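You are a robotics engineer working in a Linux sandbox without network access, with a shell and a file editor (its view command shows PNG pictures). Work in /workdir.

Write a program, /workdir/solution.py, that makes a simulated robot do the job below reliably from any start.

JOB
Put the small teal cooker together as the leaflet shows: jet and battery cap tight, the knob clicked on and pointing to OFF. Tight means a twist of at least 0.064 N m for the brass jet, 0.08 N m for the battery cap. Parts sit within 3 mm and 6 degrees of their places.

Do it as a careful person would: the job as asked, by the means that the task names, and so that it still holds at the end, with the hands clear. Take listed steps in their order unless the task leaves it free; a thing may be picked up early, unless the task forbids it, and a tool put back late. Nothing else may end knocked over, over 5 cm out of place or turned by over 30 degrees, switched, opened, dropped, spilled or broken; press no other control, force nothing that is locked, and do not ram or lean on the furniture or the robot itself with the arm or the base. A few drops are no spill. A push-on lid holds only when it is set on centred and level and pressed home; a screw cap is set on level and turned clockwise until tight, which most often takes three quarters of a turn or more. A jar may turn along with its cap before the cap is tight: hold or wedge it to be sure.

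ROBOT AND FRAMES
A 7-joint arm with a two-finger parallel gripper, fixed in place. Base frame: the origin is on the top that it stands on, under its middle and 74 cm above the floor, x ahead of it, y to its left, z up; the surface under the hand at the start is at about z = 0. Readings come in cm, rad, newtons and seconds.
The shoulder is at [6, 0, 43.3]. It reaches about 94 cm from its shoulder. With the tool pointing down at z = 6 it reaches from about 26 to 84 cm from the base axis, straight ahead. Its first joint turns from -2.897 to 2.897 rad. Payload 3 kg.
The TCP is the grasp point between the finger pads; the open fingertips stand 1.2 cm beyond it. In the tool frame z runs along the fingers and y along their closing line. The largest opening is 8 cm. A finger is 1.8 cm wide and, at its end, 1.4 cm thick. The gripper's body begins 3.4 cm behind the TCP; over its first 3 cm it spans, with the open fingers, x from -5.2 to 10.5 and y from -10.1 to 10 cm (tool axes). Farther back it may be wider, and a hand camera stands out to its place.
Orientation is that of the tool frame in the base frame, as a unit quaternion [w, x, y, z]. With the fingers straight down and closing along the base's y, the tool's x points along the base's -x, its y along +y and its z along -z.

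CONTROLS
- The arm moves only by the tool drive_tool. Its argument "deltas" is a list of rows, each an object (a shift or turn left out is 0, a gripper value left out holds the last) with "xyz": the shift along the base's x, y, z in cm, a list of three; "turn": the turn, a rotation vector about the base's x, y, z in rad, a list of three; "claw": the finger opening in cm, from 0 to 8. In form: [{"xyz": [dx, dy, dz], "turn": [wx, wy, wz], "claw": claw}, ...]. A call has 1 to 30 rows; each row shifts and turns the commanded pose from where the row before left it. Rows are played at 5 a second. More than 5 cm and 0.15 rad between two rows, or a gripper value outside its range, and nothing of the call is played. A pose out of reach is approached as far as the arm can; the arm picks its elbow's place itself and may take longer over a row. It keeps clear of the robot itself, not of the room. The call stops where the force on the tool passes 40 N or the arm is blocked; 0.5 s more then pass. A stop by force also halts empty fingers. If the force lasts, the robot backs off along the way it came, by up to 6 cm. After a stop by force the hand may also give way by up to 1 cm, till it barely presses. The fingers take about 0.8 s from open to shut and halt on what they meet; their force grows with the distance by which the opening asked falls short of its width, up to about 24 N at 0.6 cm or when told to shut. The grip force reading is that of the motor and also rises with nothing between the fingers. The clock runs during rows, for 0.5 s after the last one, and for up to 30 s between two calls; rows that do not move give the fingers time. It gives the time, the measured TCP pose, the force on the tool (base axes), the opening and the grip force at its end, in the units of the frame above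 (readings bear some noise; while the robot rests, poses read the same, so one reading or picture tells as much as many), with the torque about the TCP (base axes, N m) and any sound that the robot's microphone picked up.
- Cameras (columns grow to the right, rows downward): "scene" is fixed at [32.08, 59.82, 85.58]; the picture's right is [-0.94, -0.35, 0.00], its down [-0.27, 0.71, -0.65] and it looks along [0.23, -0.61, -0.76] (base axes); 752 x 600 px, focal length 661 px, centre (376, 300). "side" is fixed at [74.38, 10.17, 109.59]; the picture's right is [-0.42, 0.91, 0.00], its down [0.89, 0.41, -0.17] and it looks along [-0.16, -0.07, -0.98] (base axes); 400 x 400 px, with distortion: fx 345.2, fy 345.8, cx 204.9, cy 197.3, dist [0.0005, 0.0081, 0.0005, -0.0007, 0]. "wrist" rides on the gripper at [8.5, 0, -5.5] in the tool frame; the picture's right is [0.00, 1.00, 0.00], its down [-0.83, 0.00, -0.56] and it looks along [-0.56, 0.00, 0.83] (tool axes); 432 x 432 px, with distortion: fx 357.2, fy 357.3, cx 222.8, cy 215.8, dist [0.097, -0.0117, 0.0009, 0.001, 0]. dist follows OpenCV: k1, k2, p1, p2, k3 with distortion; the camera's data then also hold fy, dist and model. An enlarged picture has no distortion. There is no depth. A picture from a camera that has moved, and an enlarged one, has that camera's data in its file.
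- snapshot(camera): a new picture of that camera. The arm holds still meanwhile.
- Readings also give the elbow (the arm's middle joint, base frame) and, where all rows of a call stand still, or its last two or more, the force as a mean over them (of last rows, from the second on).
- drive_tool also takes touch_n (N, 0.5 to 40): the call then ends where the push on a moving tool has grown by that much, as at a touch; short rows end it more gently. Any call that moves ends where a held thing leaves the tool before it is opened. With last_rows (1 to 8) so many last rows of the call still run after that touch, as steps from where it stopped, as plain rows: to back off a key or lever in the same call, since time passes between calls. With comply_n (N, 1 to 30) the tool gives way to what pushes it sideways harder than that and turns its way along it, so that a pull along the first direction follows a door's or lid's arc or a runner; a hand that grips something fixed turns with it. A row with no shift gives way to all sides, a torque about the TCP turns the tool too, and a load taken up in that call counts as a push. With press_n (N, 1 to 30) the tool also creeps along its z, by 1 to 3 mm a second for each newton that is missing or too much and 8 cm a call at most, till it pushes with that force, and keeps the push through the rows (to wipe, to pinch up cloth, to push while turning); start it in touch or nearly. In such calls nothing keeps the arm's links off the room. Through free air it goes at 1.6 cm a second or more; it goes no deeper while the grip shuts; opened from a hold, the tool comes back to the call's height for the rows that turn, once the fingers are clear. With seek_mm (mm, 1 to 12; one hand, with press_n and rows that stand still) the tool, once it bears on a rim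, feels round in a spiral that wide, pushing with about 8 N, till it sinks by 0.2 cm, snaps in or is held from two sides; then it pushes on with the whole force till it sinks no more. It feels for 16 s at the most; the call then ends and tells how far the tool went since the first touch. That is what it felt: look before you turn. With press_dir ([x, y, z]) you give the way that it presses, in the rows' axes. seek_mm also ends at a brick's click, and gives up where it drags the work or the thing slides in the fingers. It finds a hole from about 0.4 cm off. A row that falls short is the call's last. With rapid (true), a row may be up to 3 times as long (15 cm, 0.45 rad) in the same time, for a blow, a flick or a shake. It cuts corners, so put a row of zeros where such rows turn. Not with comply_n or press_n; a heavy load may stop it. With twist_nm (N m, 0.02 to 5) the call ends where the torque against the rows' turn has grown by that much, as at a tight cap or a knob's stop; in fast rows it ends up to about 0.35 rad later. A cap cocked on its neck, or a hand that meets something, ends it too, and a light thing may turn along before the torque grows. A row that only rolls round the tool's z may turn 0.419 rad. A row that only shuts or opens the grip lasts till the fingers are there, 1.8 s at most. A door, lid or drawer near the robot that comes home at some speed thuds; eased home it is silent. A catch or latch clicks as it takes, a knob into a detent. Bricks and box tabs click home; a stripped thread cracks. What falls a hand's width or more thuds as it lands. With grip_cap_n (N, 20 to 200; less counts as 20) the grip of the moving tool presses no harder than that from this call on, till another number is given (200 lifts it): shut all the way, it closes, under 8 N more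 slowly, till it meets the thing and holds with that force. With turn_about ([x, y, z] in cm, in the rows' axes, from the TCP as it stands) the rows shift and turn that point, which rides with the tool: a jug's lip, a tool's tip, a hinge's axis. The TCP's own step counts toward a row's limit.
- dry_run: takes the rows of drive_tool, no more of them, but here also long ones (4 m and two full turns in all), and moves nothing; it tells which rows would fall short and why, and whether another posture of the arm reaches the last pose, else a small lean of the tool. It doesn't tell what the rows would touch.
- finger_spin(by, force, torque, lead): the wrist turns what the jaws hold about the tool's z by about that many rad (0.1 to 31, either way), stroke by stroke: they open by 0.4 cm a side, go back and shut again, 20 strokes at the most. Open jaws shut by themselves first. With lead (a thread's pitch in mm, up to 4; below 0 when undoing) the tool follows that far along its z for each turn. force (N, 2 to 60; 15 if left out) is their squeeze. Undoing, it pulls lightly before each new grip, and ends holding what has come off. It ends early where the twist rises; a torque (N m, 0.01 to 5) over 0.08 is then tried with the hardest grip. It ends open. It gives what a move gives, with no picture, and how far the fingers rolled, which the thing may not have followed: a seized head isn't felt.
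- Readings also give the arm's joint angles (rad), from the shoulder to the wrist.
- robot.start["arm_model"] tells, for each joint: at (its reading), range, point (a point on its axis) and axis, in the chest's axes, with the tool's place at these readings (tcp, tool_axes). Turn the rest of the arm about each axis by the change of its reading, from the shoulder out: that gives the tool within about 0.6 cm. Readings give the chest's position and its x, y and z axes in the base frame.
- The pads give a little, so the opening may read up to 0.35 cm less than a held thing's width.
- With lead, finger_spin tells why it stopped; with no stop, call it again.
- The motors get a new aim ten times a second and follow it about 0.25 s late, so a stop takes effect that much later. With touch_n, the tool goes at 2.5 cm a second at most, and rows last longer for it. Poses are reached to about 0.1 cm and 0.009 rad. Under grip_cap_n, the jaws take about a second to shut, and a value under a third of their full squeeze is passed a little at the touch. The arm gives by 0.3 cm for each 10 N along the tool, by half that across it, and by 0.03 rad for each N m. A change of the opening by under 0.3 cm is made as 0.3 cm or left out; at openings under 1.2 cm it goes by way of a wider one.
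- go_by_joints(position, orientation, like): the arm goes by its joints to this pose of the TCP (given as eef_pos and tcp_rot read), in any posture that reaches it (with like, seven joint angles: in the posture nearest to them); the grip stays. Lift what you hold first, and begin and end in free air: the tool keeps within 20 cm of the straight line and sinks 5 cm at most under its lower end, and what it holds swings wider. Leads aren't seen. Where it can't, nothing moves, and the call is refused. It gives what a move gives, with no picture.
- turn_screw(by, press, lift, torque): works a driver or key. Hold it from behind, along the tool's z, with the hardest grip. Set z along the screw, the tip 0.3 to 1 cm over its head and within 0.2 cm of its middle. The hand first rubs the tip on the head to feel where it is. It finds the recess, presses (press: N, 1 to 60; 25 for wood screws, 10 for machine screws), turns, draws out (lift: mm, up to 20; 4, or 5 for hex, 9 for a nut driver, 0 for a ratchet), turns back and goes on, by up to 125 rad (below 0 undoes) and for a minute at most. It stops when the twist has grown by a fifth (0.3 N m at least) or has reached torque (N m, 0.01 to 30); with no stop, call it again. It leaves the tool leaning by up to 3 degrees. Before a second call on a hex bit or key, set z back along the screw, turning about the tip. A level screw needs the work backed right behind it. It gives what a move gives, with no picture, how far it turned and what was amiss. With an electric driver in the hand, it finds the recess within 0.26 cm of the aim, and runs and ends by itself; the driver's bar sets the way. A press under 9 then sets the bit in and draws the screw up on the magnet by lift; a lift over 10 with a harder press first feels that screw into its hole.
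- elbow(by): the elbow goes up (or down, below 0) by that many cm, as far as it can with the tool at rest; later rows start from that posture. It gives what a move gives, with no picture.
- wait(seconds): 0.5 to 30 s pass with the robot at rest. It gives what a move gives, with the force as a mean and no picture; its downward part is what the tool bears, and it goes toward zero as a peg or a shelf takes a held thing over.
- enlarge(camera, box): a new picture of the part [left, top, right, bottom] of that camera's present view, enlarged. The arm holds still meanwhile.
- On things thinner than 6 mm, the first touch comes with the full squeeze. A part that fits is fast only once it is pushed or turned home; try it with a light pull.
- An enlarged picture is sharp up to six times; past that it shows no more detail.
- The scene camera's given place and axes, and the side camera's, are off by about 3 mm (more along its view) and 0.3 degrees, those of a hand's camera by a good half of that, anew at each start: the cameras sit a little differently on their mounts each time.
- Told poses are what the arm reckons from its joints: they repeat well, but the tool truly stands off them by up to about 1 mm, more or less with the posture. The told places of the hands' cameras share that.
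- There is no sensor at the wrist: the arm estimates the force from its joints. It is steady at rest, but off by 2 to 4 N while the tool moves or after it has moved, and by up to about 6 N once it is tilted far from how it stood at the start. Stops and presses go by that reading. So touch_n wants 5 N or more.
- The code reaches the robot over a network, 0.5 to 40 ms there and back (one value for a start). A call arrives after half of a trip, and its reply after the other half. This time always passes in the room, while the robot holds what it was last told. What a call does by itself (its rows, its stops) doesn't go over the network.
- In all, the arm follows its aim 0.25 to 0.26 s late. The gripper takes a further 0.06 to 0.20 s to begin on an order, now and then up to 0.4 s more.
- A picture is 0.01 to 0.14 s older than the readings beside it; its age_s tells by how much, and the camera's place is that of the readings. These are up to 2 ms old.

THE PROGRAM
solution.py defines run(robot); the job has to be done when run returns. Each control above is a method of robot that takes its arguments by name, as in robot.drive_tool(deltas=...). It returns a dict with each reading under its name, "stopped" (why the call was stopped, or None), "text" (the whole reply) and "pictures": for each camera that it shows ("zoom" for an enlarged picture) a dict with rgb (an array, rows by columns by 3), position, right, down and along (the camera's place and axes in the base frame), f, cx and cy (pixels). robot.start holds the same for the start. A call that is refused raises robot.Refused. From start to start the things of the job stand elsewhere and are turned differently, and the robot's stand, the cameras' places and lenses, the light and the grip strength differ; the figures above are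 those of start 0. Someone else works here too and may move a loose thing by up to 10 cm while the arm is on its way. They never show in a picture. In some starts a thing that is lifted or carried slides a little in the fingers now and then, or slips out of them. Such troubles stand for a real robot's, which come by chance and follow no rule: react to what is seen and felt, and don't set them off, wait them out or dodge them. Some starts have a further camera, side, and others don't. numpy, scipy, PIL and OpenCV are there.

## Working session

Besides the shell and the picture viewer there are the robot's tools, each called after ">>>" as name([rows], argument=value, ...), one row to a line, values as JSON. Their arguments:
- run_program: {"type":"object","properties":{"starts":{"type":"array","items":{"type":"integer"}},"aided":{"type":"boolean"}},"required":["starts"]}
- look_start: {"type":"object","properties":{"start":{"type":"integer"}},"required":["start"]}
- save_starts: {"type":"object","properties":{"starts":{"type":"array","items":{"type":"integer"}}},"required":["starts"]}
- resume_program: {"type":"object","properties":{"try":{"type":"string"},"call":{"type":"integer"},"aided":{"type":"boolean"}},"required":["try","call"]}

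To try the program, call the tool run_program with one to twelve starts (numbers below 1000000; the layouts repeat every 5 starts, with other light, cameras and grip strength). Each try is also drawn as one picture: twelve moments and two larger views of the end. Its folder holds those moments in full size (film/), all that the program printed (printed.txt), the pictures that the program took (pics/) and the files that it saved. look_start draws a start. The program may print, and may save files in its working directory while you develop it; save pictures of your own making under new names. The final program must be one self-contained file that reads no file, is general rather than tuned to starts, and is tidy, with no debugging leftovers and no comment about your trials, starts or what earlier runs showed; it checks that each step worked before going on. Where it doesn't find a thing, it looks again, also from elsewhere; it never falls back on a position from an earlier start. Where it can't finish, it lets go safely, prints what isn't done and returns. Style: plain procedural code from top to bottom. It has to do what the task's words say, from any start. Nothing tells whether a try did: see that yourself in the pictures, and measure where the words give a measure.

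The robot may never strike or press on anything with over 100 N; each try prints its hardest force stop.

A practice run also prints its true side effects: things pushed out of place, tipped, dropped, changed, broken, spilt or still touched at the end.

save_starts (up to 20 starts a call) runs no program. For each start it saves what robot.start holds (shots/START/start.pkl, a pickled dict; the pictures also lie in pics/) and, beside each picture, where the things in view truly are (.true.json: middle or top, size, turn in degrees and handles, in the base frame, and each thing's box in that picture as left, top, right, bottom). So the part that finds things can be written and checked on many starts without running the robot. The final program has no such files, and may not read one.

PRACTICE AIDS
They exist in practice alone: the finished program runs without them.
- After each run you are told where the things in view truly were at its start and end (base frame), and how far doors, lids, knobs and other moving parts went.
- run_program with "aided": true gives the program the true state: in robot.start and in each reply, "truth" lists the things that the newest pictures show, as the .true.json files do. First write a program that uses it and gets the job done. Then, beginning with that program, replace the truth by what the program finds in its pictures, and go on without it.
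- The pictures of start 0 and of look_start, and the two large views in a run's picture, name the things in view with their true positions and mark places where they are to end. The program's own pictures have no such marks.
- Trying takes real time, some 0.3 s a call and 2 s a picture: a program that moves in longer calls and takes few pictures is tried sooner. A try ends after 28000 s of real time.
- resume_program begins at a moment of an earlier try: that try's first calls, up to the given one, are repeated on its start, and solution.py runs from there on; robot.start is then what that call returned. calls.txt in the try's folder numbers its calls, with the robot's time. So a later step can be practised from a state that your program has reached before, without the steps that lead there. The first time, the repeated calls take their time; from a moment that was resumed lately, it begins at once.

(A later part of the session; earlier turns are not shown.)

```bash
cd /workdir; cat src/a_head.py src/b_shapes.py src/c_arm.py
```

```text
"""Put the small gas cooker together in the order of its leaflet.

Lengths are in cm. A pose is a 4 x 4 matrix in the base frame. The frame of a part lies in the middle of its
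underside. The cooker's frame lies on the table under the burner, with y towards the cooker's back.
"""
from types import SimpleNamespace

import cv2
import numpy as np
from scipy.ndimage import maximum_filter
from scipy.optimize import least_squares
from scipy.spatial.transform import Rotation


class Setback(Exception):
    """A move or a look did not turn out as planned; the step may be tried anew."""


# ---------------------------------------------------------------------------------------------- poses

def shift(x=0.0, y=0.0, z=0.0):
    pose = np.eye(4)
    pose[:3, 3] = x, y, z
    return pose


def turn(x=0.0, y=0.0, z=0.0):
    """A turn by a rotation vector given in degrees."""
    pose = np.eye(4)
    pose[:3, :3] = Rotation.from_rotvec([x, y, z], degrees=True).as_matrix()
    return pose


def offsets(steps):
    """Poses for rows of three shifts and a rotation vector in degrees."""
    steps = np.atleast_2d(steps)
    poses = np.tile(np.eye(4), (len(steps), 1, 1))
    poses[:, :3, :3] = Rotation.from_rotvec(steps[:, 3:], degrees=True).as_matrix()
    poses[:, :3, 3] = steps[:, :3]
    return poses


def place_of(pose):
    return pose[:3, 3]


def heading(pose):
    return np.degrees(np.arctan2(pose[1, 0], pose[0, 0]))


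def tilt(pose):
    return np.degrees(np.arccos(np.clip(pose[2, 2], -1, 1)))


def level(pose):
    return shift(*place_of(pose)) @ turn(z=heading(pose))


def rotation_between(first, second):
    return Rotation.from_matrix(second[:3, :3] @ first[:3, :3].T).as_rotvec()


def apart(first, second):
    """The distance between two poses as seen from above."""
    return np.linalg.norm(first[:2, 3] - second[:2, 3])


def is_near(first, second, distance, angle):
    """Whether two poses differ by less than a distance and an angle in degrees."""
    return (np.linalg.norm(place_of(first - second)) < distance
            and np.degrees(np.linalg.norm(rotation_between(first, second))) < angle)


def moved(pose, points):
    return points @ np.swapaxes(pose[..., :3, :3], -1, -2) + pose[..., None, :3, 3]


def tool_axes(yaw, lean=0.0):
    """Fingers down, the camera's side towards yaw, the fingertips swung to that side by lean."""
    return turn(z=yaw) @ turn(x=180) @ turn(y=lean)


def lattice(*axes):
    return np.stack(np.meshgrid(*axes, indexing='ij'), -1).reshape(-1, len(axes))


def box_distance(pose, low, high, points):
    """The distance of points from a box, below 0 inside it."""
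    local = moved(np.linalg.inv(pose), points)
    beyond = np.maximum(np.array(low) - local, local - np.array(high))
    return np.linalg.norm(np.maximum(beyond, 0), axis=-1) + np.minimum(beyond.max(-1), 0)


# ---------------------------------------------------------------------------------------------- shapes

DECK = 6.2
BURNER, VALVE, IGNITER = (0.0, 0.0), (7.0, -13.8), (-7.0, -13.8)


def outline(corners):
    """The sides of a closed polygon."""
    return list(zip(corners, corners[1:] + corners[:1]))


def ring_points(radius, z, count):
    angles = np.arange(count) * 2 * np.pi / count
    return np.column_stack([radius * np.cos(angles), radius * np.sin(angles), np.full(count, z)])


def circle(x, y, radius, z):
    return outline(list(ring_points(radius, z, 10) + [x, y, 0]))


def rectangle(x0, x1, half_width, z):
    return outline([(x0, -half_width, z), (x1, -half_width, z), (x1, half_width, z), (x0, half_width, z)])


def repeated(lines, count):
    """Lines repeated evenly round the z axis."""
    return [moved(turn(z=360 * k / count), np.array(line, float)) for k in range(count) for line in lines]


def make_shape(profile, smooth=(), lines=(), boxes=(), period=0):
    """A thing turned from a profile of (radius, height) corners, with straight edges and boxes added.

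    Each corner gives a round edge, except those whose numbers are listed as smooth, and each outer wall gives
    points for its silhouette. The thing looks the same again after a turn by period degrees; 0 stands for any turn.
    """
    edges = []
    for number, ((radius, z), (next_radius, next_z)) in enumerate(outline(profile)):
        if radius > 0 and number not in smooth:
            points = ring_points(radius, z, int(24 + 16 * min(radius, 4)))
            edges += [(point, np.cross([0, 0, 1], point), 'round') for point in points]
        if next_z > z + 0.9 and abs(next_radius - radius) < 0.1 and number + 1 not in smooth:
            edges += [(point, (0, 0, 1), 'wall') for height in np.arange(z + 0.15, next_z - 0.1, 0.15)
                      for point in ring_points(radius, height, 40)]
    for start, end in np.array(lines, float):
        along = np.linspace(0.12, 0.88, int(3 + 4 * min(np.linalg.norm(end - start), 3)))
        edges += [(start + share * (end - start), end - start, 'straight') for share in along]
    points, tangents, kinds = map(np.array, zip(*edges))
    section = np.zeros((500, 600), np.uint8)
    cv2.fillPoly(section, [np.round(np.array(profile) * 50).astype(np.int32)], 1)
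    return SimpleNamespace(points=points, tangents=tangents / np.linalg.norm(tangents, axis=1, keepdims=True),
                           is_straight=kinds == 'straight', is_wall=kinds == 'wall', boxes=boxes, period=period,
                           section=cv2.erode(section, np.ones((3, 3), np.uint8)),
                           radius=max(radius for radius, _ in profile), height=points[:, 2].max())


SHAPES = {
    'jet': make_shape(
        [(0, 0), (0.7, 0), (0.7, 1.3), (0.59, 1.3), (0.35, 1.7), (0, 1.7)], smooth=(1, 2), period=60,
        lines=repeated([((-0.4, 0.7, z), (0.4, 0.7, z)) for z in (0, 1.3)], 6)),
    'mixing tube': make_shape(
        [(1.28, 0), (2.15, 0), (2.15, 0.39), (1.7, 0.39), (1.7, 4.04), (1.55, 4.2), (1.28, 4.2)], period=90,
        lines=repeated([((1.62, y, 0.94), (1.62, y, 2.46)) for y in (-0.56, 0.56)], 4)),
    'air collar': make_shape([(1.78, 0), (2.12, 0), (2.12, 1.4), (1.87, 1.4), (1.78, 1.29)]),
    'spill dish': make_shape(
        [(2.45, 0), (5.5, 0), (5.5, 0.68), (7.3, 0.68), (7.3, 1.6), (7.05, 1.6), (7.05, 0.95), (5.27, 0.95),
         (5.27, 0.3), (2.72, 0.3), (2.72, 1.6), (2.44, 1.6)], smooth=(6, 8, 9)),
    'burner cup': make_shape(
        [(1.8, 0), (2.17, 0), (2.17, 1.02), (2.9, 1.02), (2.9, 2.08), (2.6, 2.08), (2.48, 1.96), (2.48, 1.33),
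         (1.09, 1.33), (1.09, 1.02), (1.8, 1.02)], smooth=(9,)),
    'flame ring': make_shape([(1.9, 0), (2.4, 0), (2.4, 0.6), (2.9, 0.6), (2.9, 1.7), (2.0, 1.7), (1.9, 1.58)]),
    'burner disc': make_shape([(0, 0), (1.8, 0), (1.8, 0.6), (2.79, 0.6), (2.79, 1.18), (0, 1.45)]),
    'battery': make_shape(
        [(0, 0), (0.7, 0), (0.7, 1.2), (0.7, 3.36), (0.7, 4.8), (0.65, 4.86), (0.26, 4.86), (0.26, 5.0), (0, 5.0)],
        smooth=(1, 2, 6)),
    'battery cap': make_shape([(0, 0), (1.43, 0), (1.43, 2.65), (1.32, 2.78), (0, 2.78)]),
    'dial ring': make_shape([(0.88, 0), (2.6, 0), (2.6, 0.7), (2.45, 0.87), (0.88, 0.87)]),
    'knob': make_shape(
        [(0, 0), (2.1, 0), (2.1, 1.25), (0, 1.25)], period=360, boxes=[((-2, -0.6, 1.2), (2, 0.6, 2.6))],
        lines=rectangle(0.3, 1.79, 0.14, 2.71) + [((-1.9, y, 1.25), (1.9, y, 1.25)) for y in (-0.65, 0.65)]),
    'pot rest': make_shape(
        [(8.5, 0), (9.4, 0), (9.4, 1.0), (8.5, 1.0)], period=90, lines=repeated(rectangle(4.2, 9.4, 0.28, 6.6), 4)),
    'boss': make_shape(
        [(0, 0), (8, 0), (8, 2.2), (5.59, 2.2), (5.59, 0.01), (1.18, 0.01), (1.18, 0.86), (1.05, 1.0), (0.3, 1.0),
         (0.3, 1.57), (0.2, 1.7), (0, 1.7)], smooth=(1, 2)),
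    'stem': make_shape([(0, 0), (0.8, 0), (0.8, 0.8), (0.7, 0.9), (0.34, 0.9), (0.34, 1.98), (0.25, 2.1), (0, 2.1)]),
    'battery tube': make_shape([(0.79, 0), (1.05, 0), (1.05, 1.6), (0.86, 1.6), (0.79, 1.48)], smooth=(0,)),
    'cooker': make_shape(
        [(5.59, 4), (8, 4), (8, DECK), (5.59, DECK)], smooth=(0, 1, 2), period=360,
        boxes=[((-12.4, -17.4, 0), (12.4, 11.4, 3.9)), ((-12.4, -17.4, 0), (12.4, -6, 6.1)),
               ((-12.4, 6, 0), (12.4, 11.4, 6.1)), ((-12.4, -6, 0), (-6, 6, 6.1)), ((6, -6, 0), (12.4, 6, 6.1))],
        lines=outline([(-12.5, -17.5, DECK), (12.5, -17.5, DECK), (12.5, 11.5, DECK), (-12.5, 11.5, DECK)]) * 3
        + circle(*VALVE, 0.75, 7.05) + circle(*IGNITER, 1.06, 7.8)),
}

TOP_FACES = {
    'jet': (0.47, 1.5, 'golden'), 'mixing tube': (1.45, 4.2, 'light'), 'air collar': (2.0, 1.4, 'golden'),
    'spill dish': (6.0, 0.95, 'light'), 'burner cup': (1.8, 1.35, 'light'), 'flame ring': (2.45, 1.7, 'golden'),
    'burner disc': (1.5, 1.3, 'dark'), 'battery': (0.45, 4.9, 'grey'), 'battery cap': (0.8, 2.7, 'dark'),
    'dial ring': (1.7, 0.9, 'grey'), 'knob': (1.7, 1.28, 'dark'), 'pot rest': (8.95, 1.0, 'dark'),
}

FEATURES = {'boss': shift(*BURNER, 4.0), 'stem': shift(*VALVE, DECK), 'battery tube': shift(*IGNITER, DECK)}


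def make_part(site, guide, entry, seat, width, tips, release=None, end=None, offset=0.0, play=2.0, pitch=0.0,
              torque=0.0, leans=(0, 15, 28, 40)):
    """How a part is held and where it goes.

    guide is the thing that it is centred on. Its underside meets that thing at the height entry, may be let go
    below release, comes to rest at seat, and lies at end once it is screwed or pressed home. The jaws hold it
    over width, offset from its middle, with the fingertips that far (tips) above its underside; they come wider
    than that by play.
    """
    return SimpleNamespace(site=site, guide=guide, entry=entry, seat=seat, release=release or seat + 0.3, end=end or seat,
                           width=width, tips=tips, offset=offset, play=play, pitch=pitch, torque=torque, leans=leans)


PARTS = {
    'jet': make_part(BURNER, 'boss', 5.7, 5.4, 1.45, 0.22, release=5.55, end=5.0, pitch=1.0, torque=0.1),
    'mixing tube': make_part(BURNER, 'boss', 5.0, 4.0, 3.4, 2.0),
    'air collar': make_part(BURNER, 'mixing tube', 8.2, 4.38, 4.22, 0.2),
    'spill dish': make_part(BURNER, 'mixing tube', 6.2, 5.5, 5.45, 0.5, play=1.2),
    'burner cup': make_part(BURNER, 'mixing tube', 8.2, 7.2, 5.75, 0.5),
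    'flame ring': make_part(BURNER, 'burner cup', 9.3, 8.7, 5.77, 0.72),
    'burner disc': make_part(BURNER, 'flame ring', 10.4, 9.8, 5.5, 0.68),
    'battery': make_part(IGNITER, 'battery tube', 7.8, 4.0, 1.35, 2.1, release=6.4, leans=(0, 28, 45, 52, 60, 66)),
    'battery cap': make_part(IGNITER, 'battery tube', 7.8, 7.17, 2.83, 0.8, end=6.6, pitch=2.0, torque=0.13),
    'dial ring': make_part(VALVE, 'stem', 7.1, 6.2, 5.13, 0.12),
    'knob': make_part(VALVE, 'stem', 8.3, 7.3, 1.24, 1.45, end=7.2),
    'pot rest': make_part(BURNER, 'spill dish', 6.8, 6.2, 0.6, 5.1, offset=5.2),
}


# ---------------------------------------------------------------------------------------------- the arm

def forward(arm, joints):
    """The tool's poses for rows of joint angles, with a point on each joint's axis and its direction."""
    chain = np.tile(np.eye(4), (len(joints), 1, 1))
    points, axes = [], []
    for point, axis, angles in zip(arm.points, arm.axes, np.degrees(joints - arm.at).T):
        points.append(moved(chain, point[None])[:, 0])
        axes.append(chain[:, :3, :3] @ axis)
        chain = chain @ shift(*point) @ offsets(np.outer(angles, np.r_[0, 0, 0, axis])) @ shift(*-point)
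    return chain @ arm.tool, np.stack(points, 1), np.stack(axes, 1)


def solve(arm, poses):
    """Joint angles with the elbow up for tool poses, and how far they stay from their ends (-1: out of reach)."""
    poses = np.asarray(poses)
    wrists = poses[:, :3, 3] - 20 * poses[:, :3, 2] - arm.points[0]
    joints = np.tile([0, 0.3, 0, 2.0, 0, 1.0, 0], (len(poses), 1))
    joints[:, 0] = np.arctan2(wrists[:, 1], wrists[:, 0])
    middle = (arm.low[6] + arm.high[6]) / 2
    roll = joints[:, 0] - np.arctan2(-poses[:, 0, 1], poses[:, 1, 1])
    joints[:, 6] = (roll - middle + np.pi) % (2 * np.pi) + middle - np.pi
    for _ in range(40):
        reached, points, axes = forward(arm, joints)
        turns = Rotation.from_matrix(poses[:, :3, :3] @ np.swapaxes(reached[:, :3, :3], 1, 2)).as_rotvec()
        errors = np.hstack([(poses - reached)[:, :3, 3] / 30, turns])
        slopes = np.concatenate([np.cross(axes, reached[:, None, :3, 3] - points) / 30, axes], 2)
        slopes[:, 2] = 0
        steps = (slopes @ np.linalg.solve(np.swapaxes(slopes, 1, 2) @ slopes + 1e-4 * np.eye(6), errors[..., None]))[..., 0]
        joints = np.clip(joints + steps / np.maximum(1, np.abs(steps).max(1, keepdims=True) / 0.4), arm.low, arm.high)
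    margins = np.minimum(joints - arm.low, arm.high - joints).min(1)
    return joints, np.where(np.linalg.norm(errors, axis=1) < 0.003, margins, -1)


def strain(arm, poses):
    """A cost for poses near the joints' ends or with the wrist stretched straight; infinite out of reach."""
    joints, margins = solve(arm, poses)
    cost = 5 * np.maximum(0, 0.3 - margins) + 5 * np.maximum(0, 0.35 - joints[:, 5]) + 0.1 * np.abs(joints[:, 4])
    return np.where(margins > 0.05, cost + 0.08 * np.abs(joints[:, 6]), np.inf)


def hand_balls(job, opening):
    """Balls (x, y, z, radius) in the tool's frame that fill the hand and what it holds."""
    balls = [(0, y, -5.8, 2.3) for y in np.linspace(-8, 8, 9)] + [(0, y, -8.2, 3.2) for y in np.linspace(-7.2, 7.2, 7)]
    balls += [(0, 0, z, 5.5) for z in (-14, -19, -24)] + [(8.9, 0, -6.1, 2.5), (5, 0, -8.5, 1.2)]
    for side in (-1, 1):
        balls += [(0, side * (opening / 2 + 0.7), z, 0.9) for z in (0.4, -0.8)] + [(0, side * (opening / 2 + 1.4), -2.4, 1.3)]
    if job.held:
        balls += [(*point, 0) for point in moved(job.grip, ring_points(SHAPES[job.held].radius, 0, 24))]
    return np.array(balls)


def clearance(job, tools, opening, ignore=()):
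    """For each tool pose, the least distance between the hand and the known things."""
    balls = hand_balls(job, opening)
    centres = moved(np.asarray(tools), balls[:, :3])
    gaps = [box_distance(*box, centres) for name, box in job.boxes.items() if name not in ignore]
    for name, pose in job.things.items():
        if name not in (*ignore, job.held, 'cooker', 'boss'):
            local = moved(np.linalg.inv(pose), centres)
            outside = np.hypot(local[..., 0], local[..., 1]) - SHAPES[name].radius
            above = np.maximum(local[..., 2] - SHAPES[name].height, -local[..., 2])
            gaps.append(np.hypot(np.maximum(outside, 0), np.maximum(above, 0)) + np.minimum(np.maximum(outside, above), 0))
    return (np.min(gaps, 0) - balls[:, 3]).min(-1)


def take_in(job, reply, aim=None):
    """Note a reply's readings. Raises a Setback where the held part has left the fingers.

    Rows count from the commanded pose, job.aim, which the arm meets with a small random error.
    """
    w, x, y, z = reply['tcp_rot']
    job.tool = shift(*reply['eef_pos'])
    job.tool[:3, :3] = Rotation.from_quat([x, y, z, w]).as_matrix()
    job.joints, job.opening = np.array(reply['joint angles']), reply['opening']
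    job.push = reply['contact_force'][2]
    is_kept = aim is not None and not reply['stopped'] and is_near(aim, job.tool, 0.15, 1)
    job.aim = line(aim, job.tool, [0.25])[0] if is_kept else job.tool
    if job.held:
        name = job.held
        job.things[name] = job.tool @ job.grip
        if 'left the tool' in str(reply['stopped']) or job.opening < 0.6 * PARTS[name].width:
            job.held = None
            lose(job, name)
            raise Setback(f'the {name} slipped out of the fingers')
    return reply


def lose(job, name):
    """Forget a thing's pose, but keep it as the place to search first."""
    if name in job.things:
        job.last_seen[name] = job.things.pop(name)


def rows_along(start, path):
    return [{'xyz': (place_of(after) - place_of(before)).tolist(), 'turn': rotation_between(before, after).tolist()}
            for before, after in zip([start, *path], path)]


def follow(job, path, **options):
    """Drive the tool through a list of poses. Returns why it was stopped, or None."""
    for first in range(0, len(path), 30):
        poses = path[first:first + 30]
        stopped = take_in(job, job.robot.drive_tool(deltas=rows_along(job.aim, poses), **options), poses[-1])['stopped']
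        if stopped:
            return stopped
    return None


def line(start, goal, shares):
    """Poses at these shares of the straight way between two poses."""
    poses = offsets(np.outer(shares, np.r_[0, 0, 0, np.degrees(rotation_between(start, goal))])) @ start
    poses[:, :3, 3] = place_of(start) + np.outer(shares, place_of(goal) - place_of(start))
    return poses


def paced(path):
    """Those poses of a finely divided path that make rows with a gentle start and stop."""
    shifts = np.linalg.norm(np.diff(path[:, :3, 3], axis=0), axis=1)
    turns = Rotation.from_matrix(path[1:, :3, :3] @ np.swapaxes(path[:-1, :3, :3], 1, 2)).magnitude()
    effort = np.r_[0, np.cumsum(np.maximum(shifts / 4.0, turns / 0.12) + 1e-9)]
    speeds = np.minimum(np.arange(int(effort[-1]) + 3), np.arange(int(effort[-1]) + 3)[::-1])
    marks = np.cumsum(np.minimum(0.35 + 0.35 * speeds, 1))
    return path[np.minimum(np.searchsorted(effort, marks / marks[-1] * effort[-1]), len(path) - 1)]


def arrive(job, path):
    stopped = follow(job, path)
    if stopped:
        raise Setback(f'a move was stopped: {stopped}')
    if not is_near(job.tool, path[-1], 0.4, 2):
        raise Setback('the arm fell short of a pose')


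def go_straight(job, goal):
    arrive(job, paced(line(job.tool, goal, np.linspace(0, 1, 300))))


def feel_towards(job, goal, step):
    """Move slowly in a straight line. Returns True where the tool met something on the way."""
    count = int(np.linalg.norm(place_of(goal - job.tool)) / step) + 1
    return bool(follow(job, line(job.tool, goal, np.arange(1, count + 1) / count), touch_n=9))


def way_to(job, goal):
    """A path to a pose that follows the joints, raised as far as it takes to pass over the known things."""
    shares = np.linspace(0, 1, 900)
    path = forward(job.arm, job.joints + np.outer(shares, solve(job.arm, [goal])[0][0] - job.joints))[0]
    path = path @ line(np.linalg.inv(path[0]) @ job.tool, np.linalg.inv(path[-1]) @ goal, shares)
    wanted = min(1.5, clearance(job, path[[0, -1]], job.opening).min() - 0.2)
    for height in (0, 12, 15, 18, 22, 27, 33, 40):
        floor = path[:, 2, 3].clip(min=height)
        rise = line(path[0], shift(z=floor[0] - path[0, 2, 3]) @ path[0], shares)
        sink = line(shift(z=floor[-1] - goal[2, 3]) @ goal, goal, shares)
        raised = np.concatenate([rise, path, sink])
        raised[len(shares):-len(shares), 2, 3] = floor
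        if clearance(job, raised[::12], job.opening).min() >= wanted:
            return paced(raised)
    return None


def is_allowed(job, path):
    """Whether the robot finds a path within its reach and clear of itself."""
    chosen = np.unique(np.linspace(len(path) - 1, 0, 26).astype(int))
    return 'would fall short' not in job.robot.dry_run(deltas=rows_along(job.aim, [path[k] for k in chosen]))


def restore_posture(job):
    """Bring the arm back to its elbow-up posture, with the tool at rest, where it has strayed far from it."""
    joints, margins = solve(job.arm, [job.tool])
    if margins[0] > 0.05 and np.abs(joints[0] - job.joints).max() > 0.6:
        swing = forward(job.arm, np.linspace(job.joints, joints[0], 20))[0]
        if clearance(job, swing, job.opening).min() > 2:
            x, y, z, w = Rotation.from_matrix(job.tool[:3, :3]).as_quat().tolist()
            try:
                take_in(job, job.robot.go_by_joints(position=place_of(job.tool).tolist(), orientation=[w, x, y, z],
                                                    like=joints[0].tolist()))
            except job.robot.Refused:
                pass


def travel_to_best(job, choices, costs):
    """Go to the first pose of the cheapest choice whose poses can all be reached. Returns that choice's number."""
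    restore_posture(job)
    for number in np.argsort(costs)[:16]:
        path = way_to(job, choices[number][0]) if np.isfinite(costs[number]) else None
        if path is not None and is_allowed(job, [*path[::-1][::len(path) // 20 + 1][::-1], *choices[number][1:]]):
            arrive(job, path)
            return number
    raise Setback('there is no clear way to the pose that is needed')


def set_jaws(job, opening):
    take_in(job, job.robot.drive_tool(deltas=[{'claw': float(min(opening, 8))}, {}]), job.aim)
```

```bash
cd /workdir; cat src/d_vision.py src/e_look.py
```

```text
# ---------------------------------------------------------------------------------------------- fitting shapes

def project(view, points):
    local = (points - place_of(view.pose)) @ view.pose[:3, :3]
    return local[..., :2] / np.maximum(local[..., 2:], 0.1) * view.f + view.centre


def sample(image, pixels):
    flat = pixels.reshape(-1, 2).astype(np.float32) - 0.5
    rows = np.resize(flat, (len(flat) // 1000 + 1, 1000, 2))
    values = cv2.remap(image, rows, None, cv2.INTER_LINEAR).reshape(len(rows) * 1000, -1)
    return values[:len(flat)].reshape(*pixels.shape[:-1], values.shape[1])


def edge_field(view, blur):
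    """The picture's colour gradients as a structure tensor, scaled so that an edge reads alike at any blur."""
    if blur not in view.fields:
        image = cv2.GaussianBlur(np.sqrt(view.rgb.astype(np.float32) + 4), (0, 0), blur) * blur / 8
        gx, gy = cv2.Sobel(image, cv2.CV_32F, 1, 0), cv2.Sobel(image, cv2.CV_32F, 0, 1)
        view.fields[blur] = np.dstack([(gx * gx).sum(2), (gx * gy).sum(2), (gy * gy).sum(2)])
    return view.fields[blur]


def drawn_edges(view, poses, points, tangents):
    """Where edge points fall in the picture, and the edges' normals there."""
    pixels = project(view, moved(poses, points))
    along = project(view, moved(poses, points + 0.01 * tangents)) - pixels
    along /= np.linalg.norm(along, axis=-1, keepdims=True) + 1e-9
    return pixels, np.stack([along[..., 1], -along[..., 0]], -1)


def contrasts(field, pixels, normals):
    """The picture's contrast across and along expected edges."""
    xx, xy, yy = np.moveaxis(sample(field, pixels), -1, 0)
    nx, ny = normals[..., 0], normals[..., 1]
    across = np.maximum(xx * nx * nx + 2 * xy * nx * ny + yy * ny * ny, 0)
    return np.sqrt(across), np.sqrt(np.maximum(xx + yy - across, 0))


def support(view, poses, points, tangents, blur):
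    """For each pose, how well the picture bears out these edge points: about 0 for nothing, up to 1."""
    scores = []
    for batch in np.array_split(poses, len(poses) * len(points) // 200000 + 1):
        across, along = contrasts(edge_field(view, blur), *drawn_edges(view, batch, points, tangents))
        scores.append(((across - along) / (across + along + 0.25)).sum(-1) / max(len(points), 1))
    return np.concatenate(scores)


def inside(shape, pose, points):
    local = moved(np.linalg.inv(pose), points)
    column, row = (np.hypot(local[..., 0], local[..., 1]) * 50 + 0.5).astype(int), (local[..., 2] * 50 + 0.5).astype(int)
    rows, columns = shape.section.shape
    hit = (local[..., 2] > 0) & (shape.section[np.clip(row, 0, rows - 1), np.minimum(column, columns - 1)] > 0)
    for low, high in shape.boxes:
        hit |= ((local > low) & (local < high)).all(-1)
    return hit


def in_sight(view, shape, pose, others=()):
    """Which of a shape's edge points the camera can see past the shape itself, the robot and other things."""
    points = moved(pose, shape.points)
    rays = place_of(view.pose) - points
    pixels = project(view, points)
    seen = ((pixels > 3) & (pixels < view.size - 3)).all(1)
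    outward, towards = shape.points[:, :2] @ [1, 1j], (rays @ pose[:3, :2]) @ [1, 1j]
    is_grazed = np.abs(np.abs(np.angle(towards / (outward + 1e-9))) - np.pi / 2) < np.pi / 40
    seen &= ~shape.is_wall | (is_grazed & (np.abs(towards) > 0.25 * np.linalg.norm(rays, axis=1)))
    points, rays = points[seen, None], rays[seen, None]
    spots = points + np.minimum(np.geomspace(0.08, 30, 60) / np.linalg.norm(rays, axis=2), 1)[..., None] * rays
    hidden = inside(shape, pose, spots)
    for other_shape, other_pose in others:
        hidden |= inside(other_shape, other_pose, spots)
    for box_pose, low, high in view.screens:
        hidden |= box_distance(box_pose, low, high, spots) < 0
    seen[seen] = ~hidden.any(1)
    return seen


def polish(view, shape, guess, reach, others):
    """Draw a pose onto the nearest edges in the picture; reach tells how far it may stray."""
    pose = guess
    nudge = np.array([0.01, 0.01, 0.01, 0.1, 0.1, 0.1])
    for blur, width in ((2, 6), (1.2, 3), (1.2, 2)):
        seen = in_sight(view, shape, pose, others)
        if seen.sum() < 12:
            return pose, 0.0
        points, tangents = shape.points[seen], shape.tangents[seen]
        across = np.linspace(-width, width, 25)
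        for _ in range(4):
            pixels, normals = drawn_edges(view, pose, points, tangents)
            strength, sideways = contrasts(edge_field(view, blur), pixels[:, None] + across[:, None] * normals[:, None],
                                           normals[:, None])
            is_peak = (strength[:, 1:-1] > strength[:, :-2]) & (strength[:, 1:-1] >= strength[:, 2:])
            merit = is_peak * (np.maximum(strength - sideways, 0) / (strength + 0.25))[:, 1:-1]
            merit *= np.exp(-0.5 * (across[1:-1] / width) ** 2)
            gaps = across[1:-1][merit.argmax(1)]
            weights = merit.max(1) / np.sqrt(1 + (3 * gaps / width) ** 2) / 4
            slopes = ((project(view, moved(pose @ offsets(np.diag(nudge)), points)) - pixels) * normals).sum(-1).T / nudge
            stray = np.linalg.inv(guess) @ pose
            stray = np.r_[place_of(stray), np.degrees(rotation_between(np.eye(4), stray))]
            matrix = np.vstack([slopes * weights[:, None], np.diag(1 / reach)])
            pose = pose @ offsets(np.linalg.lstsq(matrix, np.r_[gaps * weights, -stray / reach], rcond=None)[0])[0]
    return pose, support(view, pose[None], points, tangents, 1.2)[0]


def best_turn(view, shape, pose, others):
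    """The turn about its own axis at which a shape's straight edges fit best."""
    best = (-np.inf, pose)
    for angle in np.arange(-shape.period / 2, shape.period / 2, 15):
        seen = shape.is_straight & in_sight(view, shape, pose @ turn(z=angle + 7.5), others)
        poses = pose @ offsets(lattice([0], [0], [0], [0], [0], angle + np.arange(0, 15, 1.5)))
        scores = support(view, poses, shape.points[seen], shape.tangents[seen], 2) * seen.sum() / (seen.sum() + 10)
        best = max(best, (scores.max(), poses[scores.argmax()]), key=lambda pair: pair[0])
    return best[1]


def fit(view, name, guess, reach, others=(), pivot=None):
    """The pose at which a shape fits the picture best, and its score.

    reach gives the search's range along (cm) and about (degrees) the guess's own axes; the search tilts the
    shape about the point pivot, if one is given.
    """
    shape, reach = SHAPES[name], np.maximum(np.array(reach, float), 1e-3)
    any_turn = shape.period > 0 and reach[5] >= shape.period / 2
    seen = in_sight(view, shape, guess, others) & ~(shape.is_straight & any_turn)
    if seen.sum() < 12:
        return guess, 0.0
    pixel = np.linalg.norm(place_of(guess) - place_of(view.pose)) / view.f
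    blur = 3 if shape.radius / pixel > 30 else 2
    step = 1.6 * blur * pixel * np.r_[1, 1, 1.3, np.full(3, 75 / max(shape.radius, shape.height))]
    counts = (reach / step + 0.3).astype(int) * [1, 1, 1, reach[3] > 7, reach[4] > 7, not any_turn]
    steps = lattice(*[np.arange(-count, count + 1) * size for count, size in zip(counts, step)])
    hinge = np.eye(4) if pivot is None else shift(*moved(np.linalg.inv(guess), pivot[None])[0])
    poses = guess @ hinge @ offsets(steps) @ np.linalg.inv(hinge)
    few = np.flatnonzero(seen)[::seen.sum() // 120 + 1]
    scores = support(view, poses, shape.points[few], shape.tangents[few], blur)
    peaks = np.flatnonzero(scores == maximum_filter(scores.reshape(2 * counts + 1), 3).ravel())
    results = []
    for index in peaks[np.argsort(-scores[peaks])][:3]:
        pose = best_turn(view, shape, poses[index], others) if any_turn else poses[index]
        results.append(polish(view, shape, pose, reach, others))
    return max(results, key=lambda result: result[1])


# ---------------------------------------------------------------------------------------------- looking

GOOD_FIT = 0.3
EYE_ANGLE = 34


def camera_pose(picture):
    pose = shift(*picture['position'])
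    pose[:3, :3] = np.column_stack([picture['right'], picture['down'], picture['along']])
    return pose


def make_view(job, picture, pose, tool):
    """A picture with its camera, and the boxes of the robot that may hide things in it."""
    half = job.opening / 2
    screens = [job.boxes['plate'], (tool, (-2.4, -10.2, -11), (2.4, 10.2, -3.5))]
    for side in (tool, tool @ turn(z=180)):
        screens += [(side, (-1, half - 0.05, -1.2), (1, half + 1.5, 1.25)), (side, (-1.1, half + 0.5, -3.6), (1.1, half + 2.7, -1))]
    return SimpleNamespace(rgb=picture['rgb'], pose=pose, f=picture['f'], fields={}, screens=screens,
                           centre=np.array([picture['cx'], picture['cy']]), size=np.array(picture['rgb'].shape[1::-1]))


def look(job, point=None, radius=0.0, camera='wrist'):
    """A new picture, enlarged round a point where one is given."""
    whole = job.robot.start['pictures'][camera]
    size = np.array(whole['rgb'].shape[1::-1])
    middle, half = size / 2, size / 2
    if point is not None:
        pose = job.tool @ job.eye if camera == 'wrist' else camera_pose(whole)
        depth = max((point - place_of(pose)) @ pose[:3, 2], 1)
        half = size / size.min() * np.clip(radius / depth * whole['f'], size.min() / 12, size.min() / 2)
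        middle = np.clip(project(make_view(job, whole, pose, job.tool), point), half, size - half)
    box = np.round(np.r_[middle - half, middle + half]).astype(int).tolist()
    picture = job.robot.enlarge(camera=camera, box=box)['pictures']['zoom']
    return make_view(job, picture, camera_pose(picture) @ (job.mount if camera == 'wrist' else np.eye(4)), job.tool)


def neighbours(job, name, pose):
    return [(SHAPES[other], place) for other, place in job.things.items()
            if other != name and apart(pose, place) < SHAPES[name].radius + SHAPES[other].radius + 8]


def middle_of(name, pose):
    return moved(pose, np.array([[0, 0, SHAPES[name].height / 2]]))[0]


def extent(name):
    return np.hypot(SHAPES[name].radius, SHAPES[name].height / 2)


def measure(job, name, guess, reach, pivot=None, least=GOOD_FIT):
    """The pose of a thing near a guess, from a new picture of the hand's camera, or None where it isn't seen."""
    view = look(job, middle_of(name, guess), 1.1 * extent(name) + max(reach[:3]))
    pose, score = fit(view, name, guess, reach, neighbours(job, name, guess), pivot)
    return pose if score > least else None


def drawn_towards(job, name, pose, expected):
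    """A measured pose, slid along the line of sight towards the expected one as far as its distance is unsure."""
    sight = middle_of(name, pose) - place_of(job.tool @ job.eye)
    gap = middle_of(name, expected) - middle_of(name, pose)
    return shift(*sight * np.clip(gap @ sight / (sight @ sight), -0.02, 0.02)) @ pose


def inward(job, point):
    """The heading from a point towards the arm's first joint."""
    return np.degrees(np.arctan2(*(job.arm.points[0] - point)[1::-1]))


def move_to_view(job, point, distance, yaw=0, lean=EYE_ANGLE):
    """Put the hand's camera at a distance from a point, with the tool as near to this yaw and lean as will do."""
    options = lattice(np.arange(-180, 180, 20), [0, 17, EYE_ANGLE, 48], [1, 1.2])
    tools = np.array([shift(*point) @ tool_axes(inward(job, point) + yaw + swing, slant)
                      @ shift(*-place_of(job.eye) - scale * distance * job.eye[:3, 2]) for swing, slant, scale in options])
    costs = strain(job.arm, tools) + np.abs(options - [0, lean, 1]) @ [0.01, 0.02, 4]
    costs[clearance(job, tools, job.opening) < 2] = np.inf
    travel_to_best(job, tools[:, None], costs)


def ground_points(view, pixels, z):
    rays = np.column_stack([(pixels - view.centre) / view.f, np.ones(len(pixels))]) @ view.pose[:3, :3].T
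    return place_of(view.pose) + rays * ((z - view.pose[2, 3]) / np.minimum(rays[:, 2:], -0.05))


def cooker_guesses(job, view):
    """Poses at which the deck's outline best covers a teal patch of the picture."""
    cells = lattice(np.arange(-90.0, 100), np.arange(-95.0, 95), [DECK])
    colours = sample(cv2.GaussianBlur(view.rgb, (0, 0), 1.5), project(view, cells)).astype(np.float32)
    red, green, blue = colours.T
    teal = np.clip(((green + blue) / 2 - red) / (green + 12) * 4 - 0.2, 0, 1) * (green > 0.85 * blue)
    around = lattice(np.arange(-27.0, 28), np.arange(-27.0, 28), [0.5])
    best = []
    for yaw in range(0, 180, 5):
        gaps = box_distance(turn(z=yaw), (-12.5, -14.5, -99), (12.5, 14.5, 99), around)
        deck, border = gaps < 0, (gaps > 1) & (gaps < 7)
        kernel = (deck / deck.sum() - 0.8 * border / border.sum()).reshape(55, 55)
        scores = cv2.filter2D(teal.reshape(190, 190), -1, kernel).ravel()
        scores *= np.abs(np.linalg.norm(cells[:, :2] - job.arm.points[0][:2], axis=1) - 52) < 28
        best.append((scores.max(), *cells[scores.argmax(), :2], yaw))
    score, x, y, yaw = max(best)
    return [shift(x, y) @ turn(z=yaw + flip) @ shift(y=3) for flip in (0, 180)] if score > 0.15 else []


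def spot_cooker(job):
    """The cooker's rough pose from the first camera that shows it, or None."""
    for camera in ('scene', 'side', 'wrist'):
        guesses = cooker_guesses(job, look(job, camera=camera)) if camera in job.robot.start['pictures'] else []
        if guesses:
            view = look(job, moved(guesses[0], np.array([[0, -3, DECK]]))[0], 23, camera)
            pose, score = max((fit(view, 'cooker', guess, [2.5, 2.5, 0.3, 0.2, 0.2, 8]) for guess in guesses),
                              key=lambda result: result[1])
            if score > GOOD_FIT:
                return level(pose)
    return None


def put_cooker(job, pose):
    """Note the cooker's pose, which its features and the parts fitted to it share."""
    change = pose @ np.linalg.inv(job.things.get('cooker', pose))
    job.things.update({name: change @ job.things[name] for name in job.done})
    job.things.update({name: pose @ place for name, place in FEATURES.items()}, cooker=pose)
    job.boxes['cooker'] = (pose, (-12.5, -17.5, 0), (12.5, 11.5, DECK))
    job.boxes.setdefault('leaflet', (pose @ shift(y=13) @ turn(x=-36), (-26, 0, 0), (26, 14, 33)))
    job.boxes.setdefault('wall', (pose, (-99, 40, 0), (99, 99, 99)))


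def topmost(job, site, feature):
    return ([feature] + [name for name in job.done if PARTS[name].site == site and name != 'pot rest'])[-1]


def swing_aside(job, angle):
    """Take the arm out of the cameras' way by turning it gently about its first joint."""
    hub = shift(*job.arm.points[0])
    start = shift(z=max(0, 38 - job.tool[2, 3])) @ job.tool
    go_straight(job, start)
    follow(job, np.array([hub @ turn(z=part) @ np.linalg.inv(hub) @ start for part in np.linspace(0, angle, 15)]), touch_n=12)


def find_cooker(job):
    """Find the cooker from afar, then take its pose from above by the things on its three sites."""
    for swing in (0, 25, -50, 75):
        if swing:
            swing_aside(job, swing)
        pose = spot_cooker(job)
        if pose is None:
            continue
        put_cooker(job, shift(z=-pose[2, 3]) @ pose)
        move_to_view(job, moved(pose, np.array([[0, -7, DECK]]))[0], 30)
        sites = {BURNER: 'boss', VALVE: 'stem', IGNITER: 'battery tube'}
        names = [topmost(job, site, feature) for site, feature in sites.items()]
        seen = [measure(job, name, job.things[name], [1.8, 1.8, 0.02, 0.1, 0.1, 0]) for name in names]
        if all(place is not None for place in seen):
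            ours, theirs = np.array(list(sites)) @ [1, 1j], np.array([place[:2, 3] for place in seen]) @ [1, 1j]
            yaw = np.angle(np.vdot(ours - ours.mean(), theirs - theirs.mean()))
            origins = theirs - ours * np.exp(1j * yaw)
            if np.abs(origins - origins.mean()).max() < 0.3:
                put_cooker(job, shift(origins.mean().real, origins.mean().imag) @ turn(z=np.degrees(yaw)))
                return
    raise Setback('the cooker was not found')


def calibrate_camera(job):
    """Find how far the hand's camera sits off its told place, from views of the burner's boss from four sides."""
    axes, places = [], []
    for yaw, lean in ((0, 30), (-90, 0), (50, 0), (140, 0)):
        move_to_view(job, place_of(job.things['boss']), 16, yaw, lean)
        pose = measure(job, 'boss', job.things['boss'], [0.7, 0.7, 0.4, 0.1, 0.1, 0])
        if pose is None:
            raise Setback('the boss was not seen')
        axes.append((job.tool @ job.eye)[:3, :3])
        places.append(place_of(pose))
    matrix = np.vstack([np.hstack([np.eye(3), -axis]) for axis in axes] + [[0, 0, 0.5, 0, 0, 0]])
    values = np.r_[np.ravel(places), 0.5 * FEATURES['boss'][2, 3]]
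    answer = np.linalg.lstsq(matrix, values, rcond=None)[0]
    if np.abs(matrix @ answer - values).max() > 0.2:
        raise Setback('the views of the boss disagree')
    job.mount = job.mount @ shift(*answer[3:])
    put_cooker(job, shift(*answer[:2]) @ turn(z=heading(job.things['cooker'])))


def unscreened(view):
    """A view as it would be without the robot in the way and without a border."""
    return SimpleNamespace(**{**vars(view), 'screens': [], 'centre': view.centre + 1000, 'size': view.size + 2000})


def oddness(view, name, pose):
    """What is taken off a fit's score where the part's top face doesn't show the colour of its material."""
    radius, z, tone = TOP_FACES[name]
    face, ground = (np.median(sample(view.rgb, project(view, moved(pose, ring_points(*ring, 40)))), 0)
                    for ring in ((radius, z), (SHAPES[name].radius + 0.8, 0)))
    warmth, lightness = (face[0] - face[2]) / (face[0] + face[2] + 10), face.sum() / (ground.sum() + 1)
    is_right = {'golden': warmth > 0.25, 'grey': warmth < 0.25, 'light': warmth < 0.25 and lightness > 0.7,
                'dark': warmth < 0.25 and lightness < 0.9}[tone]
    return 0.0 if is_right else 0.2


def overlaps(name, points, things):
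    """Whether a part at these points would lie in one of the given things."""
    hits = np.zeros(len(points), bool)
    for other, place in things.items():
        small, large = sorted(SHAPES[thing].radius for thing in (name, other))
        distances = np.linalg.norm(points[:, :2] - place[:2, 3], axis=1)
        hits |= np.abs(distances - large + 0.5) < small if 'pot rest' in (name, other) else distances < 0.8 * small + large
    return hits


def likely_places(job, view, name, taken):
    """The free places in a wide picture at which a part's round edges find the most support."""
    shape = SHAPES[name]
    axis = np.arange(4, view.rgb.shape[0] - 3, 2.5)
    pixels = lattice(axis, axis)
    points, on_deck = ground_points(view, pixels, 1.0), ground_points(view, pixels, DECK)
    over_cooker = box_distance(*job.boxes['cooker'], on_deck) < 0.01
    points[over_cooker] = on_deck[over_cooker]
    poses = offsets(np.hstack([points, 0 * points]))
    tiles = (4 * pixels // view.rgb.shape[0]) @ [4, 1]
    scores = np.zeros(len(poses))
    for tile in np.unique(tiles):
        seen = in_sight(unscreened(view), shape, shift(*np.median(points[tiles == tile], 0)))
        few = np.flatnonzero(seen & ~(shape.is_straight & (shape.period > 60)))
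        few = few[::len(few) // 50 + 1]
        scores[tiles == tile] = support(view, poses[tiles == tile], shape.points[few], shape.tangents[few], 1.6)
    scores[overlaps(name, points, taken)] = 0
    peaks = np.flatnonzero(scores == maximum_filter(scores.reshape(len(axis), -1), 9).ravel())
    peaks = peaks[np.argsort(-scores[peaks])][:20]
    scores = scores[peaks] - [oddness(view, name, pose) for pose in poses[peaks]]
    return [poses[peaks[index]] for index in np.argsort(-scores)[:3] if scores[index] > 0.1]


def identify(view, name, guess, reach):
    """A part's pose near a guess, its score less what speaks against it, and the number of its points in sight."""
    pose, score = fit(view, name, guess, [reach, reach, 0.05, 0.1, 0.1, 180 * bool(SHAPES[name].period)])
    seen, whole = (in_sight(sight, SHAPES[name], pose).sum() for sight in (view, unscreened(view)))
    return level(pose), score * min(1, 1.25 * seen / whole) - oddness(view, name, pose), seen


def search(job, point, distance, yaw=0):
    """Look at the ground round a point and note the parts that lie there.

    Where fits compete for a place, the one wins that explains the most edges. Small parts come last, on the
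    places that are left.
    """
    move_to_view(job, point, distance, yaw)
    view = look(job)
    taken = {name: job.things[name] for name in job.done + ['stem', 'battery tube']}
    loose = [name for name in PARTS if name not in (*job.done, job.held)
             and not (name in job.things and not in_sight(view, SHAPES[name], job.things[name]).any())]
    for are_small, least in ((False, 0.35), (True, 0.17)):
        fits = [(name, *identify(view, name, guess, 0.3)) for name in loose if (SHAPES[name].radius < 1) == are_small
                for guess in likely_places(job, view, name, taken)]
        for name, pose, score, _ in sorted(fits, key=lambda entry: (least - 0.1 - entry[2]) * entry[3]):
            if score < least or name in taken or overlaps(name, place_of(pose)[None], taken)[0]:
                continue
            if name not in job.things or apart(pose, job.things[name]) > 0.5:
                pose, score, _ = identify(look(job, middle_of(name, pose), 1.1 * extent(name) + 1), name, pose, 0.4)
                if score < GOOD_FIT:
                    continue
                job.things[name] = pose
            taken[name] = job.things[name]


def find_parts(job, wanted):
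    """Search until the wanted parts are found: where they were last seen, beside the cooker, then farther round."""
    cooker = job.things['cooker']
    views = [(job.last_seen[name], distance, yaw) for name in wanted if name in job.last_seen
             for distance, yaw in ((30, 0), (40, 70))]
    places = [(28, -3), (-28, -3), (30, 7), (-28, -12), (0, -4), (40, -6), (-40, -3), (18, -14), (-18, 6), (0, -22)]
    views += [(cooker @ shift(x, y), 36, yaw) for yaw in (0, 70) for x, y in places]
    for pose, distance, yaw in views:
        if all(name in job.things for name in wanted):
            return
        try:
            search(job, np.r_[pose[:2, 3], 1.0], distance, yaw)
        except Setback as setback:
            print(f'One view is left out: {setback}.')
```

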